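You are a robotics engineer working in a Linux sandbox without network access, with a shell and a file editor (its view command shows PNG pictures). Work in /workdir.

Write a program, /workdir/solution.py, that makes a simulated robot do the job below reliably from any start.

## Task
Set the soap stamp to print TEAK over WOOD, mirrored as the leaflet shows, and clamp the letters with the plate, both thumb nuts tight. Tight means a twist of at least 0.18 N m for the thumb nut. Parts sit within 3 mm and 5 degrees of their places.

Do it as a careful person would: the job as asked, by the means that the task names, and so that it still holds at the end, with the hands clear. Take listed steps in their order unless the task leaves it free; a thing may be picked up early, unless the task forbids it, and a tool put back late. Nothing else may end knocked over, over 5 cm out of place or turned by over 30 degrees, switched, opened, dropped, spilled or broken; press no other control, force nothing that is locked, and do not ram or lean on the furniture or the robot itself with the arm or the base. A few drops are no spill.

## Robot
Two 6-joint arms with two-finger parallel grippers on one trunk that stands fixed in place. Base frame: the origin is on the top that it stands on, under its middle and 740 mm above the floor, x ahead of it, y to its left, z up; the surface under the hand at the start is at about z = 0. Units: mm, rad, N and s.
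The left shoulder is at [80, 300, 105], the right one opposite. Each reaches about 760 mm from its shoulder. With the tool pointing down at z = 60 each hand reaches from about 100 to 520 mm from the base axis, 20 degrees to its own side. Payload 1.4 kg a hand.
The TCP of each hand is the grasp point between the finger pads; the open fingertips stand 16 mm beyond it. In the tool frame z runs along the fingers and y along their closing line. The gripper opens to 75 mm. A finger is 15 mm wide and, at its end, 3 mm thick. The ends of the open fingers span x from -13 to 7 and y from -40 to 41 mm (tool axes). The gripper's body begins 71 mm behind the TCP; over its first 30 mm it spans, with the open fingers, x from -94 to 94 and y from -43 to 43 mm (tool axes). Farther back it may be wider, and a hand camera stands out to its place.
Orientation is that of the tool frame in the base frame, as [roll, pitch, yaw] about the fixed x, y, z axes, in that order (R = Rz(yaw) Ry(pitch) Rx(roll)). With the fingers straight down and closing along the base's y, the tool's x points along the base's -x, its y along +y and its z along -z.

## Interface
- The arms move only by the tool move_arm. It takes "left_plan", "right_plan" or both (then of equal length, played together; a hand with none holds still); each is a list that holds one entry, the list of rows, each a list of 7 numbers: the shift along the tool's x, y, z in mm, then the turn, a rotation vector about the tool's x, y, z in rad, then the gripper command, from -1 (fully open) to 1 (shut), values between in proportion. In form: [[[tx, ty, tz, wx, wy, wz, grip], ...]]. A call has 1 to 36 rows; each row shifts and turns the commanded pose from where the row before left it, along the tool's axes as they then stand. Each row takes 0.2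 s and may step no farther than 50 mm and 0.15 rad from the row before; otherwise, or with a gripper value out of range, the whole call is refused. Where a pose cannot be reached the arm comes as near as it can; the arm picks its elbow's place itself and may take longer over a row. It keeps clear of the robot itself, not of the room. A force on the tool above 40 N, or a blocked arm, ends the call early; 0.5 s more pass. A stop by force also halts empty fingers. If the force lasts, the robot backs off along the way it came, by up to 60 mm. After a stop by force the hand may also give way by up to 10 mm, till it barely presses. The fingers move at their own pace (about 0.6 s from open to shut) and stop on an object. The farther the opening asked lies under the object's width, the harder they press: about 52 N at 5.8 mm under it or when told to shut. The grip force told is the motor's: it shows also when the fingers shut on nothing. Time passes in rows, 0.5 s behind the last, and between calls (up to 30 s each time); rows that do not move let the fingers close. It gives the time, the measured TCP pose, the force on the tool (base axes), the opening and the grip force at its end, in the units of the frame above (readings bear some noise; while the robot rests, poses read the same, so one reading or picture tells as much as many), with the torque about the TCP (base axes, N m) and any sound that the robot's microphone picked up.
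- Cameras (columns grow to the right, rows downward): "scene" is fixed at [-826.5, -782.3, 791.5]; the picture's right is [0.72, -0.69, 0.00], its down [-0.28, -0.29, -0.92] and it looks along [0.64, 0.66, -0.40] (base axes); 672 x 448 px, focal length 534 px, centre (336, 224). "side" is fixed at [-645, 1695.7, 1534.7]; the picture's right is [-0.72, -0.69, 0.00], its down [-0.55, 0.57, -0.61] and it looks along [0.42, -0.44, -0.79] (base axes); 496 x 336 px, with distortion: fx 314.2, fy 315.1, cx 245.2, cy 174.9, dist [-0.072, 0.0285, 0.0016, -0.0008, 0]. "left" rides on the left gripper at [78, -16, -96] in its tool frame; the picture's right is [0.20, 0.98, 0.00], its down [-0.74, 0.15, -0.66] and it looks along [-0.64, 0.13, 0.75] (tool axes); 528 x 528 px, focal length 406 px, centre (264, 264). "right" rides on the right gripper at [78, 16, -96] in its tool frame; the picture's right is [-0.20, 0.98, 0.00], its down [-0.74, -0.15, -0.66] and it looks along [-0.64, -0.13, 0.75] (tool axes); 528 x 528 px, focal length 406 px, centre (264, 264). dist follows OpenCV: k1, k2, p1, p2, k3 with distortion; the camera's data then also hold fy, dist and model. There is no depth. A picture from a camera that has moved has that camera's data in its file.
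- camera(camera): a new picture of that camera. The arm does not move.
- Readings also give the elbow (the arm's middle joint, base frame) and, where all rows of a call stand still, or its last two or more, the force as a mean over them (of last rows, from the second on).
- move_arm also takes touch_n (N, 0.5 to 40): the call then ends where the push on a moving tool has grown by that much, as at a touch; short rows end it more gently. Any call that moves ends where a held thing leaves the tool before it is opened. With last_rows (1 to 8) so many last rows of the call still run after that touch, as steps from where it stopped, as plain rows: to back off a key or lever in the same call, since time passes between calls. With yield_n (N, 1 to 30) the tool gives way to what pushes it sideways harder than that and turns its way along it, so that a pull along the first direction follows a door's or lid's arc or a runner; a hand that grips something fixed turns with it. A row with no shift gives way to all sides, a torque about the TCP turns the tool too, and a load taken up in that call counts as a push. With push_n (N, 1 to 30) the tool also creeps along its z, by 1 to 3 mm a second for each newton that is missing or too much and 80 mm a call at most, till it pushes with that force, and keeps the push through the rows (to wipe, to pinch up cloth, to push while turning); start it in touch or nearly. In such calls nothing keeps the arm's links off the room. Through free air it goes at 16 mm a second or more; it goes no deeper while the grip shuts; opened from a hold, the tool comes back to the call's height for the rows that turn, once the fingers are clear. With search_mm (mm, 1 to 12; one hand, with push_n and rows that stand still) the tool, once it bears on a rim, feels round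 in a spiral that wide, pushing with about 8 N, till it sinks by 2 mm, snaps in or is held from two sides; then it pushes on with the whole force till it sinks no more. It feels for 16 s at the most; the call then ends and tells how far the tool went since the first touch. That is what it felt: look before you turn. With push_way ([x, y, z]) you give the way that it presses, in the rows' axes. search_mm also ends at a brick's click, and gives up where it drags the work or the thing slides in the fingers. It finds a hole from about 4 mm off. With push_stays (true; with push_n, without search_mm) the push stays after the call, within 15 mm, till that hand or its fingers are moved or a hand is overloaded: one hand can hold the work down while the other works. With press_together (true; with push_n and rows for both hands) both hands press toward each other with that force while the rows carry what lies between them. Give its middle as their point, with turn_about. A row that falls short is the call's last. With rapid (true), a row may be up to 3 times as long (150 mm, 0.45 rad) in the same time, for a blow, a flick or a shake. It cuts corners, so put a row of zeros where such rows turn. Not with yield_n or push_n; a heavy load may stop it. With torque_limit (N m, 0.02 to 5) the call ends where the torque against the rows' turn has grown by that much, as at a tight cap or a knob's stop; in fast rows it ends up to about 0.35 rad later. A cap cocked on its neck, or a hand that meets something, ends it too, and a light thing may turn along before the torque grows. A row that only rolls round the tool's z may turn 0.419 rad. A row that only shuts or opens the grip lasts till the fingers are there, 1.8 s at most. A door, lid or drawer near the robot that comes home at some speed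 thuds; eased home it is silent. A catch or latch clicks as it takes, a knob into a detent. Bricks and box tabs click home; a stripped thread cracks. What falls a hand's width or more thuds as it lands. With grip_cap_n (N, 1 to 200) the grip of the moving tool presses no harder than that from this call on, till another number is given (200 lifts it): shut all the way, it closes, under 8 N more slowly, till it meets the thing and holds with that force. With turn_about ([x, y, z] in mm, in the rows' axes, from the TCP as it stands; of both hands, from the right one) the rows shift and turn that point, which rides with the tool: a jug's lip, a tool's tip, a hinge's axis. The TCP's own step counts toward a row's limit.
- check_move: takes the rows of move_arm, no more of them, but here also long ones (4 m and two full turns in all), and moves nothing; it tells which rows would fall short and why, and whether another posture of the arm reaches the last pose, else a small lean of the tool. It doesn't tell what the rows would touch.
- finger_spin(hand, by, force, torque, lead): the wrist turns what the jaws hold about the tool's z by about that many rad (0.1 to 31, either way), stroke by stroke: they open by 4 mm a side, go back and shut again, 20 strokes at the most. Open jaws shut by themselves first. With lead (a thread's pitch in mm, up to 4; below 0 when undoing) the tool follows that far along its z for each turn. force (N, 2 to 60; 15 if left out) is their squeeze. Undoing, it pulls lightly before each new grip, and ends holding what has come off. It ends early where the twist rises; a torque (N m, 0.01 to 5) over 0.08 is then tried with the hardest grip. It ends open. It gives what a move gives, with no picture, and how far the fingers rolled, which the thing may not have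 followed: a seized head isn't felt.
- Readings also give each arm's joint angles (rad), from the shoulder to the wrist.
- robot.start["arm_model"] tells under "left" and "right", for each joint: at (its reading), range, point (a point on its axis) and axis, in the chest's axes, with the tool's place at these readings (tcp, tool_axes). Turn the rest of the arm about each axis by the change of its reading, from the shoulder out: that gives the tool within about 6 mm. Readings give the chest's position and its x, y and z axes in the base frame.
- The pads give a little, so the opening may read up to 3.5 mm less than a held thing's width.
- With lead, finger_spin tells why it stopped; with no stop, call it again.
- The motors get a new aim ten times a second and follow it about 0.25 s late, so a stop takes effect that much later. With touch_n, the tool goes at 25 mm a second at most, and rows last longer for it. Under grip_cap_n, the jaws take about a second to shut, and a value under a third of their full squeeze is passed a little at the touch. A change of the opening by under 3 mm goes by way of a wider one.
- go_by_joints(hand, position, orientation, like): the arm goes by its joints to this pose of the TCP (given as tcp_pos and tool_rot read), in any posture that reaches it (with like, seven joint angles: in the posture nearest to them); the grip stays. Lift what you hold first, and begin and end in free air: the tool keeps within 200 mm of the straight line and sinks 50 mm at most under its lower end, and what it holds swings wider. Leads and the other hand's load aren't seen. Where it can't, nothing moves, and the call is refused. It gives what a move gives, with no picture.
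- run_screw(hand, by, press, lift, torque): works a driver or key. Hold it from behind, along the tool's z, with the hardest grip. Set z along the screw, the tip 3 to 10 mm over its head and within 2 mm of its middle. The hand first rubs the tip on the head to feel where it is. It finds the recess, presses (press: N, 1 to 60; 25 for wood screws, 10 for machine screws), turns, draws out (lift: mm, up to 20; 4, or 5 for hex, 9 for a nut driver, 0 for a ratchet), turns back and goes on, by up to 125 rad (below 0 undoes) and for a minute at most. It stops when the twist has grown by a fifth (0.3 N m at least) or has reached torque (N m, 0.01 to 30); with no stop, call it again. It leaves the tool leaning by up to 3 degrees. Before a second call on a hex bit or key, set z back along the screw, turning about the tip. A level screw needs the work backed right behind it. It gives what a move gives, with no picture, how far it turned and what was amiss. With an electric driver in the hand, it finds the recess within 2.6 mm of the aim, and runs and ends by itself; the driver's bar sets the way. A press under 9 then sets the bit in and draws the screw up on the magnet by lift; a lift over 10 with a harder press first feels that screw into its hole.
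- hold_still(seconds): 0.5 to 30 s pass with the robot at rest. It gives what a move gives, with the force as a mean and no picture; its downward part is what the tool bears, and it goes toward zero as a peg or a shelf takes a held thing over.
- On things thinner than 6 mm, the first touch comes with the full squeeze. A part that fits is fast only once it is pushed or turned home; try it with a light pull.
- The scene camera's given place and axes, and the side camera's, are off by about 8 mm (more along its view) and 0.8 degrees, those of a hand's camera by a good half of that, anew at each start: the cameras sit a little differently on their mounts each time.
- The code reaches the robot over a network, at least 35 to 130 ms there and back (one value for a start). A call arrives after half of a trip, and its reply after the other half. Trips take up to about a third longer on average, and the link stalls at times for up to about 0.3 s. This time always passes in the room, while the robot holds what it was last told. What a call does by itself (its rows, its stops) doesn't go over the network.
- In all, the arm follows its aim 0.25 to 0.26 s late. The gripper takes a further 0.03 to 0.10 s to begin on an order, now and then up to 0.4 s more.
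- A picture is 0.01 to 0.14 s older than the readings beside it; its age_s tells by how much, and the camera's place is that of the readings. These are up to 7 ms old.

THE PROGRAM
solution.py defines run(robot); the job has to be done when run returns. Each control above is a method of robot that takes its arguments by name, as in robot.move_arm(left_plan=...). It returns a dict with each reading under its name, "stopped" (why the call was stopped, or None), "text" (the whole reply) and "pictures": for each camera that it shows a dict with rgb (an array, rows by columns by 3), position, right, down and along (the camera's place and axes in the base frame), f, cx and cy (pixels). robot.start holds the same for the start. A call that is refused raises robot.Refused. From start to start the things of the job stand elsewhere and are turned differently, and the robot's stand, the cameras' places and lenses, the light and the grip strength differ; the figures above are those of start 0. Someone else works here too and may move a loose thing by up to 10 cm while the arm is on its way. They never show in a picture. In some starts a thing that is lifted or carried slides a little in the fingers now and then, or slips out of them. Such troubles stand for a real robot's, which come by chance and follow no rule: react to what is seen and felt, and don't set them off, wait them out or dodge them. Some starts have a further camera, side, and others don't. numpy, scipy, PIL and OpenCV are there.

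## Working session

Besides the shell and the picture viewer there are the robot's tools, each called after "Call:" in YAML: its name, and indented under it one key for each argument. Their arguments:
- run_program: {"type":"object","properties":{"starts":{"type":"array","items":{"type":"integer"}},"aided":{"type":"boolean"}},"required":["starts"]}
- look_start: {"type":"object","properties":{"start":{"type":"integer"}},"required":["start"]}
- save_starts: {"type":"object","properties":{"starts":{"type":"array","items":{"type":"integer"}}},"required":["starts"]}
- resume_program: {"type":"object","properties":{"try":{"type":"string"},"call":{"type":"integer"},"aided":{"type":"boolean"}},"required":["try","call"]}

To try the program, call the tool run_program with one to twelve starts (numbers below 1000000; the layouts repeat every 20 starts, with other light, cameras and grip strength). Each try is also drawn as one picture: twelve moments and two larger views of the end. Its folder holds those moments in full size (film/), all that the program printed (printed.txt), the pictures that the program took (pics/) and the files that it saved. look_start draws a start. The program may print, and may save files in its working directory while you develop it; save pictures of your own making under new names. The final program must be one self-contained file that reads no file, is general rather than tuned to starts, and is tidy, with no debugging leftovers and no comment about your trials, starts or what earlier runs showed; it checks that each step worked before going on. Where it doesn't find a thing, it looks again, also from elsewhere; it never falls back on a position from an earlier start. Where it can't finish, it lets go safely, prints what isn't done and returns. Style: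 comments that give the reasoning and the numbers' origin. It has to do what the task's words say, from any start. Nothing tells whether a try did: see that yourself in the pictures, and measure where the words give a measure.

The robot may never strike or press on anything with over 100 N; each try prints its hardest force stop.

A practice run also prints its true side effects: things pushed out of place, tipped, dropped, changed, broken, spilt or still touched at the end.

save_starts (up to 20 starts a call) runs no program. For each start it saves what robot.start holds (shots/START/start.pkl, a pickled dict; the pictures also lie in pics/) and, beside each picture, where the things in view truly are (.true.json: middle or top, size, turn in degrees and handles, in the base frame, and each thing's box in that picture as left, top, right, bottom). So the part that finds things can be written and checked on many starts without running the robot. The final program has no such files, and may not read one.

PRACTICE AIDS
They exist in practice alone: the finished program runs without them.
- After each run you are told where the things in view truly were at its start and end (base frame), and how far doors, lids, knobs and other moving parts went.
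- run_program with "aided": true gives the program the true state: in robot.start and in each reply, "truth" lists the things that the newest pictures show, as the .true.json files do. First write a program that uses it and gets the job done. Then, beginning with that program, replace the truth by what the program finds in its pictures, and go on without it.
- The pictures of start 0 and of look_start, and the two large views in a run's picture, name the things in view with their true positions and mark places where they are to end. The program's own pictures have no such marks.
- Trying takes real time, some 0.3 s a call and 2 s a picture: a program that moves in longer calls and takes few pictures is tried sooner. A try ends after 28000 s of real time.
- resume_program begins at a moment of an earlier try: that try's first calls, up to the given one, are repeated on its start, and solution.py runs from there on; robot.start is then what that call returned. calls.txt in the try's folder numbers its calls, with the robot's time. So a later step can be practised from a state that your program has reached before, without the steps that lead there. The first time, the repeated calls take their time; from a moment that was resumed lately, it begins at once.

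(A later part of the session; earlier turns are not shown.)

```bash
cd /workdir && cat src/j_steps.py
```

```text
# ----------------------------------------------------------------------------------------------
# The steps of the leaflet
# ----------------------------------------------------------------------------------------------

class Pocket:
    """A letter's place in the holder. All its frames are given in the holder's frame.

    The arms come to rest up to 1.5 mm off, but a pocket leaves 0.4 mm on each side of a foot. So
    a block goes in leaning: its lowest corner is put well inside the pocket, and slid into the
    pocket's corner. It leans away from the letters that are set, and by no more than lets the
    foot go all the way down.
    """

    LEAN = 7.5 * DEG
    # How far inside the corner is put: differently each time, as the same error would stop it again.
    INSIDES = np.array([(3, 3.8, 0), (3, 3.8, 0), (4, 5.3, 0), (2, 2.5, 0), (4, 3, 0), (2.5, 5.3, 0), (3, 3.8, 0)])

    def __init__(self, letter, x, y):
        self.letter, self.seat = letter, pose((x, y, -POCKET_DEPTH))
        self.outwards = np.array([-1, np.sign(y), 0])
        self.corner = np.array([x, y, 0]) + self.outwards * np.r_[POCKET_SIZE, 0] / 2
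        self.foot_corner = self.outwards * (BODY, FOOT, 0) / 2
        self.halves = [0, np.pi] if letter == "O" else [0]
        self.block = None

    def leaning(self, inside, height, lean=LEAN):
        """A block's frame with its lowest corner so far inside the pocket's corner, at that height."""
        return (pose(self.corner - inside * self.outwards + height * Z, turn(lean * np.cross(Z, self.outwards)))
                @ pose(-self.foot_corner))

    def shows_letter(self, shot, holder):
        """Whether the picture has the letter where it belongs; None if it can't tell.

        Seen from over 24 degrees aside, a block that has not sunk in shows its letter 3 mm off.
        There a letter matches by 0.55 at most, and in its right place by 0.7 or more.
        """
        frame = shot.seen_from_here(holder @ self.seat)
        scores = read_letter(shot, frame, shot.open_view())
        if not scores.any() or not np.cos(56 * DEG) < unit(inverse(frame)[:3, 3] - BODY_TOP * Z)[2] < np.cos(24 * DEG):
            return None
        dbg("note", "   letter", self.letter, scores[LETTERS.index(self.letter), 0], scores.max())  #DBG
        return bool(scores[LETTERS.index(self.letter), 0] > max(0.65, scores.max() - 0.04))


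class Guesses:
    """How far a part must lie from where it was seen to belong (x, y, yaw), learnt from each try."""

    def __init__(self, *spreads):
        draws = np.random.default_rng(0).normal(size=(3000, 3)) * 1.8
        self.offsets, self.odds = draws * spreads, np.exp(-np.sqrt(1 + (draws ** 2).sum(1)) * 1.5)

    def learn(self, offset, play, passed):
        near = np.exp(-0.5 * (((self.offsets - offset) / play) ** 2).sum(1))
        self.odds *= 0.02 + near if passed else 1 - 0.85 * near

    @property
    def best(self):
        return self.offsets[self.odds.argmax()]


class Job(Worker):
    """Each step takes the goal of its part first, and raises Setback unless it has checked its work."""

    def __init__(self, robot):
        super().__init__(robot)
        self.pockets = [Pocket(*slot) for slot in SLOTS]

    def see_holder(self, arm, shot):
        """The holder's frame as this picture has it, with the arm's present error in it; or None."""
        covering = [(shot.seen_from_here(thing.frame), thing.shape) for thing in self.bench.things]
        covering += [(shot.hand @ inverse(arm.grip), arm.held.shape)] if arm.held else []
        guess = shot.seen_from_here(self.bench.holder)
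        fit = fit_shape(shot, HOLDER, guess, weights(2, 2, 2, 0.012, 0.012, 0.012), 14, shot.open_view(covering), restarts=6)
        dbg("fit", "holder", shot, HOLDER, fit, guess)  #DBG
        return shot.camera @ fit.frame if fit.share > 0.55 and fit.matched > 24 else None

    def hover(self, arm, goal):
        """Brings the part over its goal. Returns which of the goal's frames, and the holder as seen from there."""
        choice = goal.costs(arm, self.bench.obstacles(), arm.grip[None])[1][0]
        self.go(arm, goal.ways[-1](goal.frames[choice] @ arm.grip))
        shot = arm.shoot()
        self.check_hold(arm, shot)
        if arm.slid:
            raise Setback("it has slid too far in the fingers")
        holder = self.see_holder(arm, shot)
        return choice, self.bench.holder if holder is None else holder

    def leave_in_place(self, arm, opening, frame):
        thing = arm.held
        arm.relax()
        self.let_go(arm, opening)
        thing.frame, thing.in_place = self.bench.holder @ frame, True
        return thing

    def views_of_holder(self, point, first=None):
        """Pictures of a place on the holder from unlike poses, each with the holder's frame in it."""
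        poses = []
        for arm in [first] * (first is not None) + [None] * 4:
            arm = arm or self.face(apply(self.bench.holder, point), poses, (32, 46))
            if arm is not None:
                shot = arm.shoot()
                holder = self.see_holder(arm, shot)
                if holder is not None:
                    yield shot, holder

    # The letters

    def letter_goal(self, pocket):
        holder = self.bench.holder
        # The block comes down beside its pocket, on the side where no letter stands yet.
        ways = [moved_by(holder[:3, :3] @ (pocket.outwards * (-2.7, -3.8, 0) + 4 * Z)), moved_by(15 * Z - 5 * holder[:3, 0])]
        return Goal([spun(holder @ pocket.leaning(0, -5), half) for half in pocket.halves], ways, BODY + 7, 26 * DEG)

    def set_letter(self, goal, pocket):
        if pocket.block is None:
            arm = self.fetch(BLOCK, goal, pocket.letter)
            for inside in pocket.INSIDES:
                choice, holder = self.hover(arm, goal)
                if self.insert(arm, pocket, holder, pocket.halves[choice], inside):
                    break
                arm.lift(12)
            else:
                raise Setback("it does not go into its pocket")
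            pocket.block = self.leave_in_place(arm, goal.opening, pocket.seat)
            arm.lift(30)
            self.check_letters([pocket], arm)
        if pocket.block is None:
            raise Setback("it does not stand right in its pocket")

    def insert(self, arm, pocket, holder, half, inside):
        """Feels the block's foot into its pocket. Returns whether it has sunk in."""

        def tool(*place):
            return spun(holder @ pocket.leaning(*place), half) @ arm.grip

        def corner():
            return apply(inverse(holder) @ spun(arm.load, half), pocket.foot_corner)

        def tell(what):  #DBG
            dbg("note", "   ", what, (corner() - pocket.corner) * (-pocket.outwards + Z), "f", holder[:3, :3].T @ arm.force)  #DBG

        arm.glide(tool(inside, 4), pace=5)
        tell("over")  #DBG
        # The sole meets the pocket's far rims when its corner is 2 mm deep.
        arm.glide(tool(inside, -6), pace=2.5, pressing=True)
        tell("touch")  #DBG
        touch = corner()[2]
        for beyond in (3.5, 5):
            # Pressed hard while it slides, the block would turn in the fingers.
            arm.glide(tool(inside / 2, touch - 0.2), tool(-beyond, touch - 1.2), pace=1.5, pressing=True)
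            tell("slid")  #DBG
            arm.glide(tool(0.5 - beyond, touch - 4), tool(-1, touch - 9, pocket.LEAN / 3), pace=1.5, pressing=True)
            tell("down")  #DBG
            if corner()[2] < min(touch - 3.5, -4) or corner()[2] < -7:
                return True
            arm.glide(tool(inside / 2, touch + 0.5), pace=2, pressing=True)
        return False

    def check_letters(self, pockets, arm=None):
        """Looks till each letter is seen in its place. One that twice plainly isn't counts as loose again."""
        seen = set()
        for pocket in pockets:
            views, misses = self.views_of_holder(apply(pocket.seat, BODY_TOP * Z), arm), 0
            while pocket not in seen and (view := next(views, None)):
                verdicts = {other: other.shows_letter(*view) for other in pockets if other not in seen}
                seen.update(filter(verdicts.get, verdicts))
                misses += verdicts[pocket] is False
            if pocket not in seen and misses > 1:
                self.bench.things.remove(pocket.block)
                pocket.block = None
                self.bench.search_anew(apply(self.bench.holder, pocket.seat[:3, 3]))

    # The plate

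    def plate_goal(self):
        # The fingertips stand 2.5 mm under the plate, and so meet the holder first.
        return Goal([spun(shifted(self.bench.holder, 5 * Z), half) for half in (0, np.pi)], [moved_by(35 * Z)],
                    PLATE_SIZE[1] + 8, 20 * DEG)

    def set_plate(self, goal):
        plate = self.seek(PLATE)
        plan = self.plan_for(plate, goal)
        arm, grip = plan.arm, plan.grip
        # The plate will hide the holder. So the hand first looks at it from where it is to come back to.
        half = (0, np.pi)[arm.margin(np.array(goal.frames) @ grip).argmax()]
        self.go(arm, arm.tool_at(arm.raised(arm.joints_for(spun(self.bench.holder, half) @ grip), arm.outline(), 90)[-1]))
        arm.set_opening(FULL_OPENING)
        holder = self.see_holder(arm, arm.shoot())
        holder = spun(self.bench.holder if holder is None else holder, half)
        self.take(plate, plan)
        self.go(arm, shifted(holder, 36 * Z) @ arm.grip)
        self.feel_down(arm, lying_flat(*holder[:3, 3], yaw_of(holder)))
        self.leave_in_place(arm, goal.opening, pose(PLATE_SEAT * Z))
        arm.lift(40)
        for shot, holder in self.views_of_holder(np.zeros(3), arm):
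            seat = shot.seen_from_here(shifted(holder, PLATE_SEAT * Z))
            view = shot.open_view([(shot.seen_from_here(thing.frame), BLOCK) for thing in self.bench.all(BLOCK)])
            fit = fit_shape(shot, PLATE, seat, weights(1, 1, 4, 0.03, 0.03, 0.01), 8, view, restarts=4)
            dbg("fit", "seated", shot, PLATE, fit, seat)  #DBG
            # Caught on a stud or on the letters, an end of it would be 14 mm higher.
            if fit.share > 0.55 and np.abs(apply(inverse(seat) @ fit.frame, PLATE.corners) - PLATE.corners).max() < 6:
                return
        plate.in_place = False
        raise Setback("it does not lie flat on the letters' feet")

    def feel_down(self, arm, holder):
        """Lowers the plate over the letters and then the studs, by steps of 3 mm: about 6 N at most.

        Where it doesn't sink, it is lifted a little and tried at the likeliest place that is left.
        """
        guesses, passed, offset = Guesses(0.8, 0.8, 0.25 * DEG), False, np.zeros(3)
        over_letters, over_studs = np.array([1.2, 0.65, 0.8 * DEG]), np.array([0.55, 0.55, 0.35 * DEG])

        def measure():
            there = inverse(holder) @ arm.load
            return np.r_[there[:2, 3], yaw_of(there)], there[2, 3] + abs(there[2, 0]) * STUD_X

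        def tool(offset, height):
            return holder @ lying_flat(*offset[:2], height, offset[2]) @ arm.grip

        self.check_hold(arm, arm.shoot())
        arm.glide(tool(offset, 29.5), pace=3)
        for _ in range(60):
            _, before = measure()
            arm.glide(tool(offset, apply(inverse(holder), arm.load[:3, 3])[2] - 3), pace=2, pressing=True)
            if before < STUD_TOP + 3:       # where only one end bears, the plate tips in the fingers
                self.measure_hold(arm, arm.shoot())
            at, height = measure()
            dbg("note", "   feel", at * (1, 1, 1 / DEG), height, "f", holder[:3, :3].T @ arm.force)  #DBG
            if height < 8:
                arm.glide(tool(at, 2), pace=2, pressing=True)
                return
            if not passed and height < 21:
                passed = True
                guesses.learn(at, over_letters, True)
                offset = guesses.best
            if before - height < 1.2:
                guesses.learn(at, over_studs if passed else over_letters, False)
                offset = guesses.best
                arm.glide(tool(at, height + 1.8), tool(offset, height + 1.8), tool(offset, height + 0.8), pace=2, pressing=True)
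        arm.glide(tool(at, 36), pace=3)
        raise Setback("it does not go down over the letters and studs")

    # The thumb nuts

    def nut_goal(self, side):
        top = self.bench.holder @ pose((side * STUD_X, 0, STUD_TOP))
        # Only from beyond the holder's end does the camera see that end past the plate.
        return Goal([spun(top, flat * FLAT) for flat in range(12)], [moved_by(22 * Z)], NUT_OPENING, 4 * DEG,
                    camera_side=side * self.bench.holder[:3, 0])

    def set_nut(self, goal, side):
        arm = self.fetch(NUT, goal)
        for spread in (0.6, 0.9, 1.3):
            choice, holder = self.hover(arm, goal)
            top = lying_flat(*apply(holder, (side * STUD_X, 0, STUD_TOP)), yaw_of(goal.frames[choice]))
            if self.find_stud(arm, top, Guesses(spread, spread, 0)):
                break
            arm.lift(10)
        else:
            raise Setback("it does not find the stud")
        turned = self.wind(arm, NUT_TURNS * 1.5)
        # Tight over 2.5 mm too early, it is cocked on the thread; never tight, it has not taken hold.
        if not NUT_TURNS - 5 * np.pi < turned < NUT_TURNS * 1.5:
            self.wind(arm, -min(turned, NUT_TURNS) - np.pi)
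            arm.lift(12)
            raise Setback("it does not run down the thread")
        self.leave_in_place(arm, NUT_OPENING, pose((side * STUD_X, 0, PLATE_SEAT + PLATE_SIZE[2])))

    @staticmethod
    def find_stud(arm, top, guesses):
        """Taps the nut on the stud's end till it sinks on, which is by 2 mm. Dragged, it would turn in the fingers."""

        def tap(offset, depth):
            here = apply(inverse(top), arm.load[:3, 3])
            clear = max(here[2], depth + 6)
            arm.glide(*[top @ pose(point) @ arm.grip for point in ((*here[:2], clear), (*offset, clear))], pace=3)
            arm.glide(top @ pose((*offset, depth)) @ arm.grip, pace=2, pressing=True)
            return apply(inverse(top), arm.load[:3, 3])

        # Well off the middle the collar surely lands on the stud, which tells the height of its end.
        touches = [tap((4.5, 0), -4.5)[2]]
        for _ in range(22):
            at = tap(guesses.best[:2], max(touches[-3:]) - 3.6)
            dbg("note", "   stud", touches[-1], at, "f", arm.force)  #DBG
            if at[2] < np.median(touches[-3:]) - 1.25:
                return True
            touches.append(at[2])
            guesses.learn(np.r_[at[:2], 0], np.array([0.5, 0.5, 1]), False)
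        return False

    def wind(self, arm, angle):
        """Turns the nut stroke by stroke, by that angle (clockwise) or till it is tight. Returns how far."""
        axis, start, sense = arm.load[:3, 3], arm.tool, np.sign(angle)

        def tool(spin, sink=0.0):
            return shifted(turn_about(axis, -sense * spin * Z) @ start, -sink * Z)

        def stroke(end, pressed, **options):
            sink = sense * min(turned, NUT_TURNS) * THREAD / (2 * np.pi) + pressed
            spins = np.linspace(at, end, 2 + int(abs(end - at) / 0.1))[1:]
            return arm.glide(*[tool(spin, sink) for spin in spins], **options)

        # A stroke goes as far round as the wrist gets, and ends where the fingers will meet two flats again.
        room, points = self.bench.obstacles(), hand_points(NUT_OPENING)
        first, last = (way * FLAT * len(list(itertools.takewhile(
            lambda there: np.isfinite(strain(arm, there, []) + crowding(room, points, there, [], 0)),
            [tool(way * flats * FLAT) for flats in range(1, 8)]))) for way in (-1, 1))
        at, turned = 0.0, 0.0
        for _ in range(130):
            if at > last - 0.05:
                arm.set_opening(NUT_OPENING)
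                stroke(first, 0, pace=42, torque_limit=2)
                arm.set_opening(0)
                at = first
                if not arm.closed_on(NUT_WIDTH):
                    arm.held = None
                    self.let_go(arm, NUT_OPENING)
                    self.bench.search_anew(axis)
                    raise Setback("the nut has fallen off the stud")
            # Till the thread has taken hold, the nut is pressed down. The hand stops a quarter of a
            # second late, so the last turn is made slowly.
            slow = sense > 0 and turned > NUT_TURNS - 0.9
            end = last if slow or sense < 0 else min(last, at + NUT_TURNS - 0.6 - turned)
            stopped = stroke(end, 2 * (sense > 0 and turned < 5), pace=18 if slow else 42, pressing=True,
                             torque_limit=TIGHT if sense > 0 else 1.5)
            tight = stopped and sense > 0 and self.stands_twist(arm)
            now = min(np.linspace(at, end, 300), key=lambda spin: norm(difference(tool(spin), arm.tool)[3:]))
            at, turned = now, turned + now - at
            dbg("note", "   stroke", turned, stopped, arm.width, arm.torque)  #DBG
            if tight or turned > abs(angle):
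                return turned
        raise Failure("a thumb nut does not turn")

    @staticmethod
    def stands_twist(arm):
        """Whether the nut holds the wrist back by 2 degrees, which takes 0.24 N m. Turning freely it trails by under 1."""
        arm.aim = arm.reading       # after a stop on the torque, that is the command
        arm.send([[0, 0, 0, 0, 0, DEG, arm.order]] * 4 + [[0] * 6 + [arm.order]] * 2, pressing=True)
        dbg("note", "   twist", difference(arm.reading, arm.aim) * (1, 1, 1, 57.3, 57.3, 57.3), arm.torque, arm.force, arm.width)  #DBG
        return difference(arm.reading, arm.aim)[5] > 2 * DEG

    # The whole

    def steps(self):
        """Yields what is to be done next, as its name, method, goal and further arguments."""
        for _ in range(3):
            for pocket in self.pockets:
                if pocket.block is None:
                    yield f"letter {pocket.letter}", self.set_letter, self.letter_goal(pocket), pocket
            dbg("state", self, "letters")  #DBG
            self.check_letters(self.pockets)
            if all(pocket.block for pocket in self.pockets):
                break
        else:
            raise Failure("the letters do not stay in their pockets")
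        yield "plate", self.set_plate, self.plate_goal()
        dbg("state", self, "plate")  #DBG
        for side in (-1, 1):
            yield "thumb nut", self.set_nut, self.nut_goal(side), side


def run(robot):
    job = Job(robot)
    undone = [f"letter {letter}" for letter, _, _ in SLOTS] + ["plate", "thumb nut", "thumb nut"]
    try:
        job.survey()
        dbg("state", job, "survey")  #DBG
        for name, *step in job.steps():
            job.persist(*step)
            if name in undone:
                undone.remove(name)
    except (Failure, Setback) as trouble:
        print(f"Stopped, as {trouble}. Not done: {', '.join(undone)}.")
    job.withdraw()
```

```bash
cd /workdir && cat src/g_arm.py src/d_kin.py
```

```text
# ----------------------------------------------------------------------------------------------
# An arm
# ----------------------------------------------------------------------------------------------

TRAVEL_HEIGHT = 72.0        # for the lowest point in the hand: the set letters reach up to 53 mm
PAD = np.array([-1.5, 0.0, 11.0])       # middle of the part of the pads that grips, in the tool's frame
SAFE_MARGIN = 0.035         # rad from a joint's limit; the commanded pose is known to about 0.01


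# Where an arm truly is differs from its readings by offsets of the six joints, a nudge of the tool
# and a nudge of the whole arm. Gravity bends the shoulder down and tips the trunk a little.
USUAL_ERRORS = np.r_[0, 0.015, 0, 0, 0, 0, 1.3, 0, -1.5, 0, 0, 0, 0, 0, 0, 0, -0.014, 0]
ERROR_SPREADS = np.r_[[0.025] * 6, [0.8] * 3, [0.003] * 3, 5, 3, 2, 0.005, 0.01, 0.015]


class Setback(Exception):
    """A step went wrong, but can be begun anew."""


class Arm:
    """Poses are true ones, as well as the calibration knows them, unless they are called readings."""

    def __init__(self, robot, side, bench):
        self.robot, self.side, self.bench = robot, side, bench
        self.errors = USUAL_ERRORS
        self.hand, self.white = inverse(MOUNT[side]), np.ones(3)
        self.order = -1.0                   # the gripper's command
        self.held, self.grip = None, None   # the thing in the hand, and the tool's pose in its frame
        self.first_grip = None              # that pose as the fingers closed
        self.take_readings(robot.start)
        self.aim = self.reading             # the reading that the present command should give
        self.astray = False                 # whether the last move ended far from its aim
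        self.open_shot = None               # any picture with the fingers open

    def take_readings(self, reply):
        position, angles = reply[self.side + "_tcp_pos"], reply[self.side + "_tool_rot"]
        self.reading = pose(position, Rotation.from_euler("xyz", angles).as_matrix())
        self.width = reply[self.side + "_width"]
        self.force, self.torque = np.array(reply[self.side + "_ft_force"]), np.array(reply[self.side + "_torque"])

    def tool_at(self, joints, errors=None):
        errors = self.errors if errors is None else errors
        return nudged(nudged(np.eye(4), errors[12:]) @ forward(self.side, joints + errors[:6]), errors[6:12])

    def joints_for(self, tools):
        of_tool, of_arm = (inverse(nudged(np.eye(4), nudge)) for nudge in (self.errors[6:12], self.errors[12:]))
        return backward(self.side, of_arm @ tools @ of_tool) - self.errors[:6]

    @property
    def joints(self):
        return backward(self.side, self.reading)

    @property
    def tool(self):
        return self.tool_at(self.joints)

    @property
    def load(self):
        """The frame of the thing in the hand."""
        return self.tool @ inverse(self.grip)

    @property
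    def dropped(self):
        return self.held is not None and self.width < 6

    def closed_on(self, width):
        """The pads give: the opening may read up to 3.5 mm less than the width."""
        return -4.5 < self.width - width < 2

    @property
    def slid(self):
        """Whether the thing has moved so far in the fingers that it has to be taken anew."""
        return (norm(apply(self.grip, PAD) - apply(self.first_grip, PAD)) > 5.5
                or norm(difference(self.grip, self.first_grip)[3:]) > 14 * DEG)

    def margin(self, tools):
        joints = self.joints_for(tools)
        return np.minimum(joints - LOWEST, HIGHEST - joints).min(-1)

    def keeps_off_robot(self, tools):
        """Whether the forearm stays clear of the mast, and the hand of the other arm."""
        other = BASE[self.side][:2] * (1, -1)
        wrists = tools[..., :3, 3] - tools[..., :3, :3] @ WRIST_TO_TCP
        room = np.minimum(*(np.linalg.norm(place[..., :2] - other, axis=-1) for place in (wrists, tools[..., :3, 3])))
        return (room > 220) & (self.joints_for(tools)[..., 0] < 80 * DEG)

    def outline(self, opening=None):
        """The points of the hand and of what it holds, in the tool's frame."""
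        points = hand_points(self.width if opening is None else opening)
        if self.held is None:
            return points
        load = apply(inverse(self.grip), np.vstack([self.held.shape.corners, self.held.shape.edges[::5, :3]]))
        return np.vstack([points, np.c_[load, np.zeros(len(load))]])

    # Pictures

    def shoot(self):
        shot = Shot(self.robot.camera(camera=self.side)["pictures"][self.side], self.side, self.width, self.white)
        self.reading = shot.reading @ inverse(MOUNT[self.side])
        self.place_camera(shot)
        return shot

    def place_camera(self, shot):
        shot.hand = self.hand
        shot.joints = backward(self.side, shot.reading @ inverse(MOUNT[self.side]))
        shot.camera = self.tool_at(shot.joints) @ inverse(self.hand)

    # Moves

    def send(self, rows, pressing=False, **options):
        """Plays rows, 36 to a call. Returns the last reply; its "stopped" tells of an early end."""
        for start in range(0, len(rows), 36):
            part = [[float(value) for value in row] for row in rows[start:start + 36]]
            try:
                reply = self.robot.move_arm(**{self.side + "_plan": [part]}, **options)
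            except self.robot.Refused as refusal:
                raise Setback(refusal) from refusal
            self.take_readings(reply)
            way = [self.aim]
            for row in part:
                way += [nudged(way[-1], np.array(row[:6]) * share) for share in np.linspace(0, 1, 9)[1:]]
            if reply["stopped"]:    # the command stays on the rows' line, as far as the tool got
                self.aim = min(way, key=lambda there: norm(difference(there, self.reading) * (1, 1, 1, 300, 300, 300)))
                break
            self.aim = way[-1]
        # The soft joints come to rest about 1 mm off at random, and more with a load. So the aim
        # is drawn only part of the way to where they rest, unless the arm has found its own way.
        lag = difference(self.aim, self.reading)
        dbg("lag", self, lag, reply)  #DBG
        self.astray = norm(lag[:3]) > 14 or norm(lag[3:]) > 0.07
        self.aim = nudged(self.aim, lag * (1 if self.astray else 0 if pressing else 0.4))
        return reply

    def rows_through(self, readings, pace):
        """Rows from the commanded pose through these poses, slower at both ends. Pace is in mm a row."""
        poses = [self.aim, *readings]
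        steps = [difference(a, b) for a, b in zip(poses, poses[1:])]
        lengths = np.r_[0, np.cumsum([max(norm(s[:3]), 300 * norm(s[3:]), 1e-6) for s in steps])]
        marks = [0.0]
        while marks[-1] < lengths[-1]:
            marks.append(marks[-1] + min(pace, 6 + 0.7 * marks[-1], 4 + 0.45 * (lengths[-1] - marks[-1])))
        rows, here = [], self.aim
        for mark in np.array(marks[1:]) * lengths[-1] / marks[-1]:
            i = min(np.searchsorted(lengths, mark, side="right"), len(steps)) - 1
            there = nudged(poses[i], steps[i] * (mark - lengths[i]) / (lengths[i + 1] - lengths[i]))
            rows.append([*difference(here, there), self.order])
            here = there
        return rows

    def glide(self, *tools, pace=12.0, **options):
        """A short move in straight lines. Returns whether it ended at a limit of the torque."""
        if self.margin(np.array(tools)).min() < 0:
            raise Setback("that pose is out of reach")
        rows = self.rows_through([forward(self.side, self.joints_for(tool)) for tool in tools], pace)
        stopped = self.send(rows + [[0] * 6 + [self.order]], **options)["stopped"]
        if stopped and ("torque_limit" not in options or self.dropped):
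            raise Setback(stopped)
        return bool(stopped)

    def lift(self, height):
        points = np.zeros((1, 4))
        way = self.raised(self.joints, points, self.tool[2, 3] + height)
        self.send(self.rows_through([forward(self.side, joints) for joints in way[1:]], 12) + [[0] * 6 + [self.order]])
        if self.dropped:
            raise Setback("it has slipped out of the fingers")

    def relax(self):
        """Takes the command back to where the tool is, so that it presses on nothing."""
        self.glide(self.tool, pace=4, pressing=True)

    def order_opening(self, opening):
        """The fingers go to that opening during the next move."""
        self.order = float(np.clip(1 - opening / (FULL_OPENING / 2), -1, 1))

    def set_opening(self, opening):
        self.order_opening(opening)
        self.send([[0] * 6 + [self.order]], pressing=True)

    def raised(self, joints, points, height=TRAVEL_HEIGHT):
        """Joint angles step by step up to that height: straight up, or else from the shoulder."""
        way = [joints]
        while len(way) < 40:
            tool = self.tool_at(way[-1])
            lacking = height - clearance(placed(tool, points))
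            if lacking < 1:
                break
            higher = shifted(tool, min(lacking, 8) * Z)
            way.append(self.joints_for(higher) if self.margin(higher) > SAFE_MARGIN else way[-1] - (0, 0.015, 0, 0, 0, 0))
        return way

    def route(self, goal, opening=None):
        """Joint angles up, over and down to the goal that keep off all known things, or None."""
        points, room = self.outline(opening), self.bench.obstacles(self.held)
        # Within a few millimetres sideways there is no need to go up first.
        height = TRAVEL_HEIGHT if norm((goal - self.tool)[:2, 3]) > 45 or norm(difference(self.tool, goal)[3:]) > 0.3 else 0
        up, down = self.raised(self.joints, points, height), self.raised(self.joints_for(goal), points, height)[::-1]

        def room_at(joints):
            return room(placed(self.tool_at(joints), points))

        def drawn_in(joints, radius):
            middle = backward(self.side, pose(BASE[self.side] + (radius, 0, 50), DOWN))
            return np.r_[joints[0], middle[1:5], joints[5]]

        if any(room_at(joints) < min(1.0, room_at(end) - 1) for way, end in ((up, up[0]), (down, down[-1])) for joints in way):
            return None
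        needed = min(10, room_at(up[-1]) - 1, room_at(down[0]) - 1)
        detours = [[]] + [[drawn_in(joints, radius) for joints in ends] for radius in (300, 230, 150)
                          for ends in ([down[0]], [up[-1]], [up[-1], down[0]])]
        for detour in detours:
            corners, over = [up[-1], *detour, down[0]], []
            for a, b in zip(corners, corners[1:]):
                over += [self.raised(joints, points, height)[-1]
                         for joints in np.linspace(a, b, 2 + int(np.abs(b - a).max() / 0.05))[1:]]
            if all(room_at(joints) > needed for joints in over):
                return up[1:] + over + down[1:]
        return None

    def travel(self, goal, opening=None):
        way = self.route(goal, opening) if self.margin(goal) > 0 else None
        if way is None:
            raise Setback("there is no free way")
        rows = self.rows_through([forward(self.side, joints) for joints in way], 42.0 if self.held is None else 30.0)
        reply = self.send(rows + [[0] * 6 + [self.order]] * 2)
        if reply["stopped"] or self.astray:
            raise Setback(reply["stopped"] or "the arm does not get there")

    def facing(self, azimuth, radius, height):
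        """Fingers down, by the readings, at a place round the arm's base. The azimuth counts inwards."""
        swing = turn(HANDED[self.side] * azimuth * DEG * Z)
        reading = pose(BASE[self.side] * (1, 1, 0) + swing @ (radius, 0, height), swing @ DOWN)
        return self.tool_at(backward(self.side, reading))

    def park(self):
        """Out of the other arm's way, and clear of the work and of the wall."""
        room, points = self.bench.obstacles(), hand_points(FULL_OPENING)
        goal = max((self.facing(azimuth, 170, 160) for azimuth in (-40, -20, 0)),
                   key=lambda tool: min(10, room(placed(tool, points))))
        if norm(self.tool[:3, 3] - goal[:3, 3]) > 40:
            self.travel(goal)
# ----------------------------------------------------------------------------------------------
# The arms' geometry, from robot.start["arm_model"] taken back to zero angles
# ----------------------------------------------------------------------------------------------

BASE = {side: np.array([60.0, -300.0 * sign, 105.0]) for side, sign in HANDED.items()}
SHOULDER, UPPER_ARM, FOREARM, WRIST_DROP = 20.0, 264.0, np.array([245.0, 0, 60.0]), 74.0
WRIST_TO_TCP = np.array([44.0, 0, 166.3])
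LOWEST = np.array([-2.583, -1.536, 0.45, -1.536, 0.035, -2.059])      # at 0.24 the elbow is straight
HIGHEST = np.array([3.019, 2.059, 3.054, 1.536, 3.107, 2.059])
DOWN = np.diag([-1.0, 1.0, -1.0])       # fingers down, the camera looking along the base's x


def forward(side, joints):
    sign = HANDED[side]
    swing, shoulder, elbow, bend, lean, roll = joints
    pitch = turn((shoulder + elbow + bend - np.pi) * Y)
    wrist = (SHOULDER * X + turn(shoulder * Y) @ (UPPER_ARM * Z)
             + turn((shoulder + elbow - np.pi / 2) * Y) @ FOREARM - pitch @ (WRIST_DROP * Z))
    tool = pitch @ turn(-sign * (lean - np.pi / 2) * X) @ turn(-sign * roll * Z) @ DOWN
    return pose(BASE[side], turn(sign * swing * Z)) @ pose(wrist + tool @ WRIST_TO_TCP, tool)


def corner_angle(side, other_side, opposite):
    return np.arccos(np.clip((side ** 2 + other_side ** 2 - opposite ** 2) / (2 * side * other_side), -1, 1))


def backward(side, tool):
    """Joint angles for a tool pose, or for an array of them. Out of reach, the elbow is past its limit."""
    sign = HANDED[side]
    wrist = tool[..., :3, 3] - tool[..., :3, :3] @ WRIST_TO_TCP - BASE[side]
    swing = np.arctan2(wrist[..., 1], wrist[..., 0])
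    axes = tool[..., :3, :3] @ DOWN
    cos, sin = np.cos(swing)[..., None], np.sin(swing)[..., None]
    ahead, across = cos * axes[..., 0, :] + sin * axes[..., 1, :], cos * axes[..., 1, :] - sin * axes[..., 0, :]
    pitch = np.arctan2(ahead[..., 2], axes[..., 2, 2])
    lean, roll = -np.arcsin(np.clip(across[..., 2], -1, 1)), np.arctan2(across[..., 0], across[..., 1])
    out = np.hypot(wrist[..., 0], wrist[..., 1]) - SHOULDER + WRIST_DROP * np.sin(pitch)
    up = wrist[..., 2] + WRIST_DROP * np.cos(pitch)
    span, forearm = np.hypot(out, up), norm(FOREARM)
    shoulder = np.arctan2(out, up) - corner_angle(UPPER_ARM, span, forearm)
    elbow = np.pi - corner_angle(UPPER_ARM, forearm, span) + np.arctan2(FOREARM[2], FOREARM[0])
    return np.stack([sign * swing, shoulder, elbow, pitch + np.pi - shoulder - elbow,
                     np.pi / 2 - sign * lean, -sign * roll], -1)
```

```bash
cd /workdir && cat src/c_vision.py && sed -n 1,89p src/a_math.py
```

```text
# ----------------------------------------------------------------------------------------------
# Pictures
# ----------------------------------------------------------------------------------------------

# The left hand is the mirror image of the right one.
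HANDED = {"left": -1, "right": 1}
MOUNT = {side: pose((78.3, 16.2 * sign, -96.2), Rotation.from_matrix(
    [[-0.2029 * sign, -0.7384, -0.6432], [0.9792, -0.1528 * sign, -0.1335 * sign],
     [0.0, -0.6569, 0.7540]]).as_matrix()) for side, sign in HANDED.items()}
FULL_OPENING = 75.0

# The outline of a finger as the hand's camera sees it, as (tool x, outwards from the pad, tool z):
# tip, outside of the tip, knee, root, and both ends of the pad's far edge. First the finger on
# the camera's side, then the other.
FINGER_OUTLINES = np.array([
    [(5.1, 0, 16), (6.5, 1.8, 13.9), (6.5, 6.6, -13.1), (6.6, 19.9, -45.1), (-15.5, 0, 14.3), (-41.9, 0, -37.6)],
    [(5.0, 0, 16), (7.4, 1.3, 13.2), (7.5, 5.9, -13.7), (8.0, 18.7, -45.5), (-8.7, 0, 13.2), (-45.0, 0, -36.8)]])
# Cross-sections of a finger: tool z, far edge, near edge, thickness.
FINGER_SECTIONS = np.array([(16, -7, 5.5, 1.5), (13, -9.5, 7, 2.2), (-13, -28, 7, 6.6),
                            (-45, -51, 7.5, 20), (-71, -69, 7.5, 22)])


def finger_corners(opening, sign, sections):
    return np.array([(x, sign * (opening / 2 + outwards), z) for z, far, near, thick in sections
                     for x in (far, near) for outwards in (0, thick)])


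def glare(colours):
    """1 where the lamp's reflection has washed out the hue, as it may on a whole face."""
    return ramp(colours.mean(-1), 200, 225)


class Shot:
    """One picture of a hand camera, with where that camera stood."""

    def __init__(self, picture, side, opening, white):
        self.side, self.opening = side, opening
        self.focal = picture["f"]
        self.centre = np.array([picture["cx"], picture["cy"]]) - 0.5     # pixels count from 0
        axes = np.array([picture["right"], picture["down"], picture["along"]]).T
        self.reading = pose(picture["position"], Rotation.from_matrix(axes).as_matrix())
        self.camera = self.reading              # in the base frame; calibration improves on it
        self.hand = inverse(MOUNT[side])        # the tool's frame in the camera's
        self.raw = np.asarray(picture["rgb"])
        self.size = np.array(self.raw.shape[1::-1])
        self.balance(white)

    def balance(self, white):
        """Takes out the colour cast. The materials are told apart by hue, as shadows are deep."""
        self.rgb = cv2.GaussianBlur(self.raw * np.float32(white.mean() / white), (0, 0), 0.6)

    def channel(self, colour, rgb=None):
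        red, green, blue = np.moveaxis(self.rgb if rgb is None else rgb, -1, 0)
        excess = {"blue": lambda: blue - red,
                  "red": lambda: red - np.maximum(green, blue),
                  "steel": lambda: 2 * (np.minimum(red, blue) - green),      # all round it is green, blue or yellow
                  # Wood is as yellow as brass, but redder.
                  "brass": lambda: np.minimum(red, green) - blue - 0.5 * np.maximum(red - green, 0)}
        return excess[colour]() / (red + green + blue + 15)

    def project(self, frame, points):
        """Pixels of points that are given in a frame, itself given in the camera's."""
        seen = apply(frame, points)
        return seen[..., :2] / np.maximum(seen[..., 2:], 1) * self.focal + self.centre

    def seen_from_here(self, frame):
        return inverse(self.camera) @ frame

    def pixel_of(self, point):
        return self.project(inverse(self.camera), point)

    def point_at(self, pixels, height):
        """Where the rays through these pixels come down to that height."""
        flat = (np.asarray(pixels, float) - self.centre) / self.focal
        rays = np.concatenate([flat, np.ones_like(flat[..., :1])], -1) @ self.camera[:3, :3].T
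        return self.camera[:3, 3] + rays * (height - self.camera[2, 3]) / np.minimum(rays[..., 2:], -1e-3)

    def paint(self, mask, frame, solids, value=1, corner=(0, 0)):
        for solid in solids:
            if apply(frame, solid)[:, 2].min() > 5:
                pixels = np.round((self.project(frame, solid) - corner) * 16).astype(np.int32)
                cv2.fillConvexPoly(mask, cv2.convexHull(pixels), value, shift=4)
        return mask

    def blank(self):
        return np.zeros(self.raw.shape[:2], np.uint8)

    def finger_mask(self):
        solids = [finger_corners(self.opening, sign, FINGER_SECTIONS[i:i + 2])
                  for sign in (-1, 1) for i in range(len(FINGER_SECTIONS) - 1)]
        return self.paint(self.blank(), self.hand, solids)

    def cover(self, things, border):
        """Mask of these things (frame in the camera's, shape), widened by a border in pixels."""
        mask = self.blank()
        for frame, shape in things:
            self.paint(mask, frame, shape.solids)
        return cv2.dilate(mask, np.ones((border, border), np.uint8))

    def open_view(self, things=(), border=3):
        """Pixels that neither the hand nor these things cover."""
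        mask = self.finger_mask() | self.cover(things, border)
        self.paint(mask, self.hand, [np.array(list(itertools.product((-50, 9), (-70, 70), (-56, -110))), float)])
        mask[:2] = mask[-2:] = mask[:, :2] = mask[:, -2:] = 1
        return cv2.dilate(mask, np.ones((5, 5), np.uint8)) == 0

    @staticmethod
    def well_inside(view):
        return cv2.erode(np.uint8(view), np.ones((31, 31), np.uint8), borderValue=0) > 0

    def look_up(self, mask, pixels):
        column, row = np.clip(np.round(pixels), 0, self.size - 1).astype(int).T
        return mask[row, column]

    def across(self, pixels, normals, offsets):
        """Colours along each normal, averaged over a little of the edge."""
        along = np.c_[normals[:, 1], -normals[:, 0]]
        total = 0
        for aside in (-1.2, 0, 1.2):
            at = np.float32((pixels + aside * along)[:, None] + offsets[:, None] * normals[:, None])
            total = total + cv2.remap(self.rgb, at[..., 0], at[..., 1], cv2.INTER_LINEAR,
                                      borderMode=cv2.BORDER_REPLICATE)
        return total / 3

    def normals(self, frame, points, directions, outwards):
        pixels = self.project(frame, points)
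        along = unit(self.project(frame, points + 0.1 * directions) - pixels)
        normals = np.c_[-along[:, 1], along[:, 0]]
        leaving = ((self.project(frame, points + 0.1 * outwards) - pixels) * normals).sum(1)
        return pixels, normals * np.where(leaving < 0, -1, 1)[:, None]


def strongest(evidence, sharpness, offsets, reach):
    """For each row, the offset of the best peak of evidence, set finely by the peak of sharpness."""
    peaks = np.zeros(evidence.shape, bool)
    peaks[:, 2:-2] = (evidence[:, 2:-2] >= evidence[:, 1:-3]) & (evidence[:, 2:-2] > evidence[:, 3:-1])
    worth = np.where(peaks & (evidence > 1), np.sqrt(np.abs(evidence)), 0) * np.exp(-0.5 * (offsets / reach) ** 2)
    close = np.abs(np.arange(len(offsets)) - worth.argmax(1)[:, None]) <= 2
    best = np.clip(np.where(close, sharpness, -np.inf).argmax(1), 1, len(offsets) - 2)
    before, at, after = (sharpness[np.arange(len(best)), best + i] for i in (-1, 0, 1))
    fine = np.clip(0.25 * (before - after) / np.minimum(before - 2 * at + after, -1e-6), -0.25, 0.25)
    return offsets[best] + fine, worth.max(1) > 0


def match_edges(shot, shape, frame, view, reach, folds):
    """Finds the shape's visible edges within reach pixels of where the frame puts them."""
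    points, directions, face, other, kind = np.split(shape.edges, [3, 6, 9, 12], axis=1)
    eye = inverse(frame)[:3, 3]
    facing, other_facing = ((unit(eye - points) * normal).sum(1) for normal in (face, other))
    rim = kind[:, 0] == RIM
    outline = (facing * other_facing < 0) & (~rim | (facing > 0) & (shape.colour != "blue"))
    fold = (facing > 0.06) & (other_facing > 0.06)
    outwards = np.where(outline[:, None], face + other, other)
    if len(shape.solids) > 1:       # an outline in front of the part itself has no change of hue
        on_itself = outline & shape.meets(eye, points + 0.4 * outwards, beyond=True)
        hidden = shape.meets(eye, points)
        outline, fold = outline & ~on_itself & ~hidden, fold & ~hidden
    wanted = (outline & (folds | ~rim) | fold & folds) & shot.look_up(view, shot.project(frame, points))
    if wanted.sum() < 8:
        return None
    points, outline, rim = points[wanted], outline[wanted, None], rim[wanted, None]
    pixels, normals = shot.normals(frame, points, directions[wanted], outwards[wanted])
    offsets = np.arange(-reach - 2, reach + 2.01, 0.5)
    colours = shot.across(pixels, normals, offsets)
    hue = shot.channel(shape.colour, colours)
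    change = colours[:, 2:] - colours[:, :-2]
    brightness = colours.mean(2)[:, 1:-1] + 12
    # The wall of an opening is darker than the face round it. 1 is what stands out of the grain.
    sharpness = np.where(rim, -change.mean(2), np.linalg.norm(change, axis=2) / np.sqrt(3))
    leaves_part = np.maximum((hue[:, :-2] - hue[:, 2:]) / 0.02, -glare(colours[:, :-2]) * change.mean(2) / 8)
    evidence = np.where(outline & ~rim, leaves_part, sharpness / brightness / 0.04)
    found_at, found = strongest(evidence, sharpness, offsets[1:-1], reach)
    return points[found], (pixels + normals * found_at[:, None])[found], normals[found], len(points)


class Fit:
    """A frame in the camera's frame, with how well the picture bears it out."""

    def __init__(self, frame, information, matched, expected):
        self.frame, self.information, self.matched = frame, information, matched
        self.share = matched / max(expected, 1)


def align(shot, matcher, frame, guess, trust, stages):
    """Moves the frame till its edges lie on those that the matcher finds, drawn towards the guess."""
    for reach, folds in stages:
        matches = matcher(frame, reach, folds)
        if matches is None or len(matches[0]) < 6:
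            return Fit(guess, np.zeros((6, 6)), 0, 1)
        points, pixels, normals, expected = matches
        spread = max(0.5, reach / 4)
        for _ in range(3):
            misses = ((pixels - shot.project(frame, points)) * normals).sum(1)
            seen = apply(frame, points)
            slope = np.c_[normals, -(normals * seen[:, :2]).sum(1) / seen[:, 2]] * shot.focal / seen[:, 2:]
            slope = slope @ frame[:3, :3]
            slopes = np.c_[slope, np.cross(points, slope)]
            # Neighbours on an edge err alike, so each counts for a quarter; outliers for less.
            weight = 0.25 / (spread ** 2 + misses ** 2)
            information = (slopes.T * weight) @ slopes
            frame = nudged(frame, np.linalg.solve(
                information + trust, slopes.T @ (weight * misses) + trust @ difference(frame, guess)))
    return Fit(frame, information, int((np.abs(misses) < 0.9).sum()), expected)


def fit_shape(shot, shape, guess, trust, reach, view=None, restarts=0):
    """Fits a shape from a guess that is within about reach pixels; poor fits are tried anew."""
    view = shot.open_view() if view is None else view

    def matcher(frame, within, folds):
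        return match_edges(shot, shape, frame, view, within, folds)

    coarse = [(r, False) for r in (35, 25, 14, 8, 5) if r <= reach]
    fine = [(3, True), (2, True), (2, True)]
    best = align(shot, matcher, guess, guess, trust, coarse + [(4, True)] * (reach >= 4) + fine)
    scatter = np.linalg.cholesky(np.linalg.inv(trust + weights(2, 2, 1.5, *[1.5 / np.ptp(shape.corners)] * 3)))
    dice = np.random.default_rng(0)
    for _ in range(restarts):
        if best.share > 0.85:
            break
        again = align(shot, matcher, nudged(best.frame, scatter @ dice.normal(size=6)), guess, trust,
                      [(7, True), (5, True)] + fine)
        best = again if again.matched > best.matched else best
    return best


def fit_fingers(shots):
    """The tool's frame in the camera's, from the outline of the open fingers in these shots."""
    first = shots[0]
    rows = []
    for outline, sign in zip(FINGER_OUTLINES, HANDED[first.side] * np.array([1, -1])):
        corners = (outline + (0, first.opening / 2, 0)) * (1, sign, 1)
        lines = [(0, 1, 2, Z), (1, 2, 8, Y), (2, 3, 8, Y), (4, 5, 12, -X - Y)]
        for start, end, count, outwards in lines + [(0, 4, 3, Z - Y)] * int(sign != HANDED[first.side]):
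            along = corners[end] - corners[start]
            for share in (np.arange(count) + 1) / (count + 1) * (0.65 if end == 3 else 1):
                rows.append(np.r_[corners[start] + share * along, unit(along), outwards * (1, sign, 1)])
    points, directions, outwards = np.split(np.array(rows), 3, axis=1)

    def matcher(frame, reach, _):
        # The fingers are darker than the ground, and they alone stand still from shot to shot.
        pixels, normals = first.normals(frame, points, directions, outwards)
        offsets = np.arange(-reach - 2, reach + 2.01, 0.5)
        grey = np.percentile([shot.across(pixels, normals, offsets).mean(2) for shot in shots], 70, axis=0)
        rise = grey[:, 2:] - grey[:, :-2]
        found_at, found = strongest(rise / 3, rise, offsets[1:-1], reach)
        return points[found], (pixels + normals * found_at[:, None])[found], normals[found], len(points)

    # The mount is off by about 5 mm but only 0.3 degrees an axis.
    guess = inverse(MOUNT[first.side])
    return align(first, matcher, guess, guess, weights(6, 6, 8, 0.002, 0.002, 0.002),
                 [(reach, False) for reach in (50, 35, 20, 10, 5, 3, 2)])


import collections
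import contextlib
import itertools

import cv2
import numpy as np
from scipy.optimize import least_squares
from scipy.spatial import ConvexHull
from scipy.spatial.transform import Rotation

DEG = np.pi / 180
X, Y, Z = np.eye(3)


# ----------------------------------------------------------------------------------------------
# Poses: 4 x 4 matrices, in mm and rad
# ----------------------------------------------------------------------------------------------

def turn(vector):
    return cv2.Rodrigues(np.array(vector, float))[0]


def turn_vector(matrix):
    return Rotation.from_matrix(matrix[:3, :3]).as_rotvec()


def pose(position=(0, 0, 0), rotation=np.eye(3)):
    result = np.eye(4)
    result[:3, :3], result[:3, 3] = rotation, position
    return result


def inverse(frame):
    return pose(-frame[:3, :3].T @ frame[:3, 3], frame[:3, :3].T)


def apply(frame, points):
    return np.asarray(points) @ frame[:3, :3].T + frame[:3, 3]


def nudged(frame, step):
    """The frame shifted by step[:3] and turned by step[3:], both in its own axes."""
    return frame @ pose(step[:3], turn(step[3:]))


def difference(frame, other):
    """The step that nudges frame into other."""
    between = inverse(frame) @ other
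    return np.r_[between[:3, 3], turn_vector(between)]


def shifted(frame, offset):
    return pose(frame[:3, 3] + offset, frame[:3, :3])


def turn_about(point, vector):
    return pose(point, turn(vector)) @ pose(-point)


def lying_flat(x, y, z, yaw):
    return pose((x, y, z), turn(yaw * Z))


def spun(frame, angle):
    return frame @ pose(rotation=turn(angle * Z))


def ramp(value, low, high):
    """0 at low, 1 at high and beyond."""
    return np.clip((value - low) / (high - low), 0, 1)


def yaw_of(frame):
    return np.arctan2(frame[1, 0], frame[0, 0])


def unit(vector):
    return vector / np.maximum(np.linalg.norm(vector, axis=-1, keepdims=True), 1e-9)


def norm(vector):
    return float(np.linalg.norm(vector))


def weights(*spreads):
    """Information matrix of independent errors with these standard deviations."""
    return np.diag(1 / np.square(np.array(spreads, float)))
```

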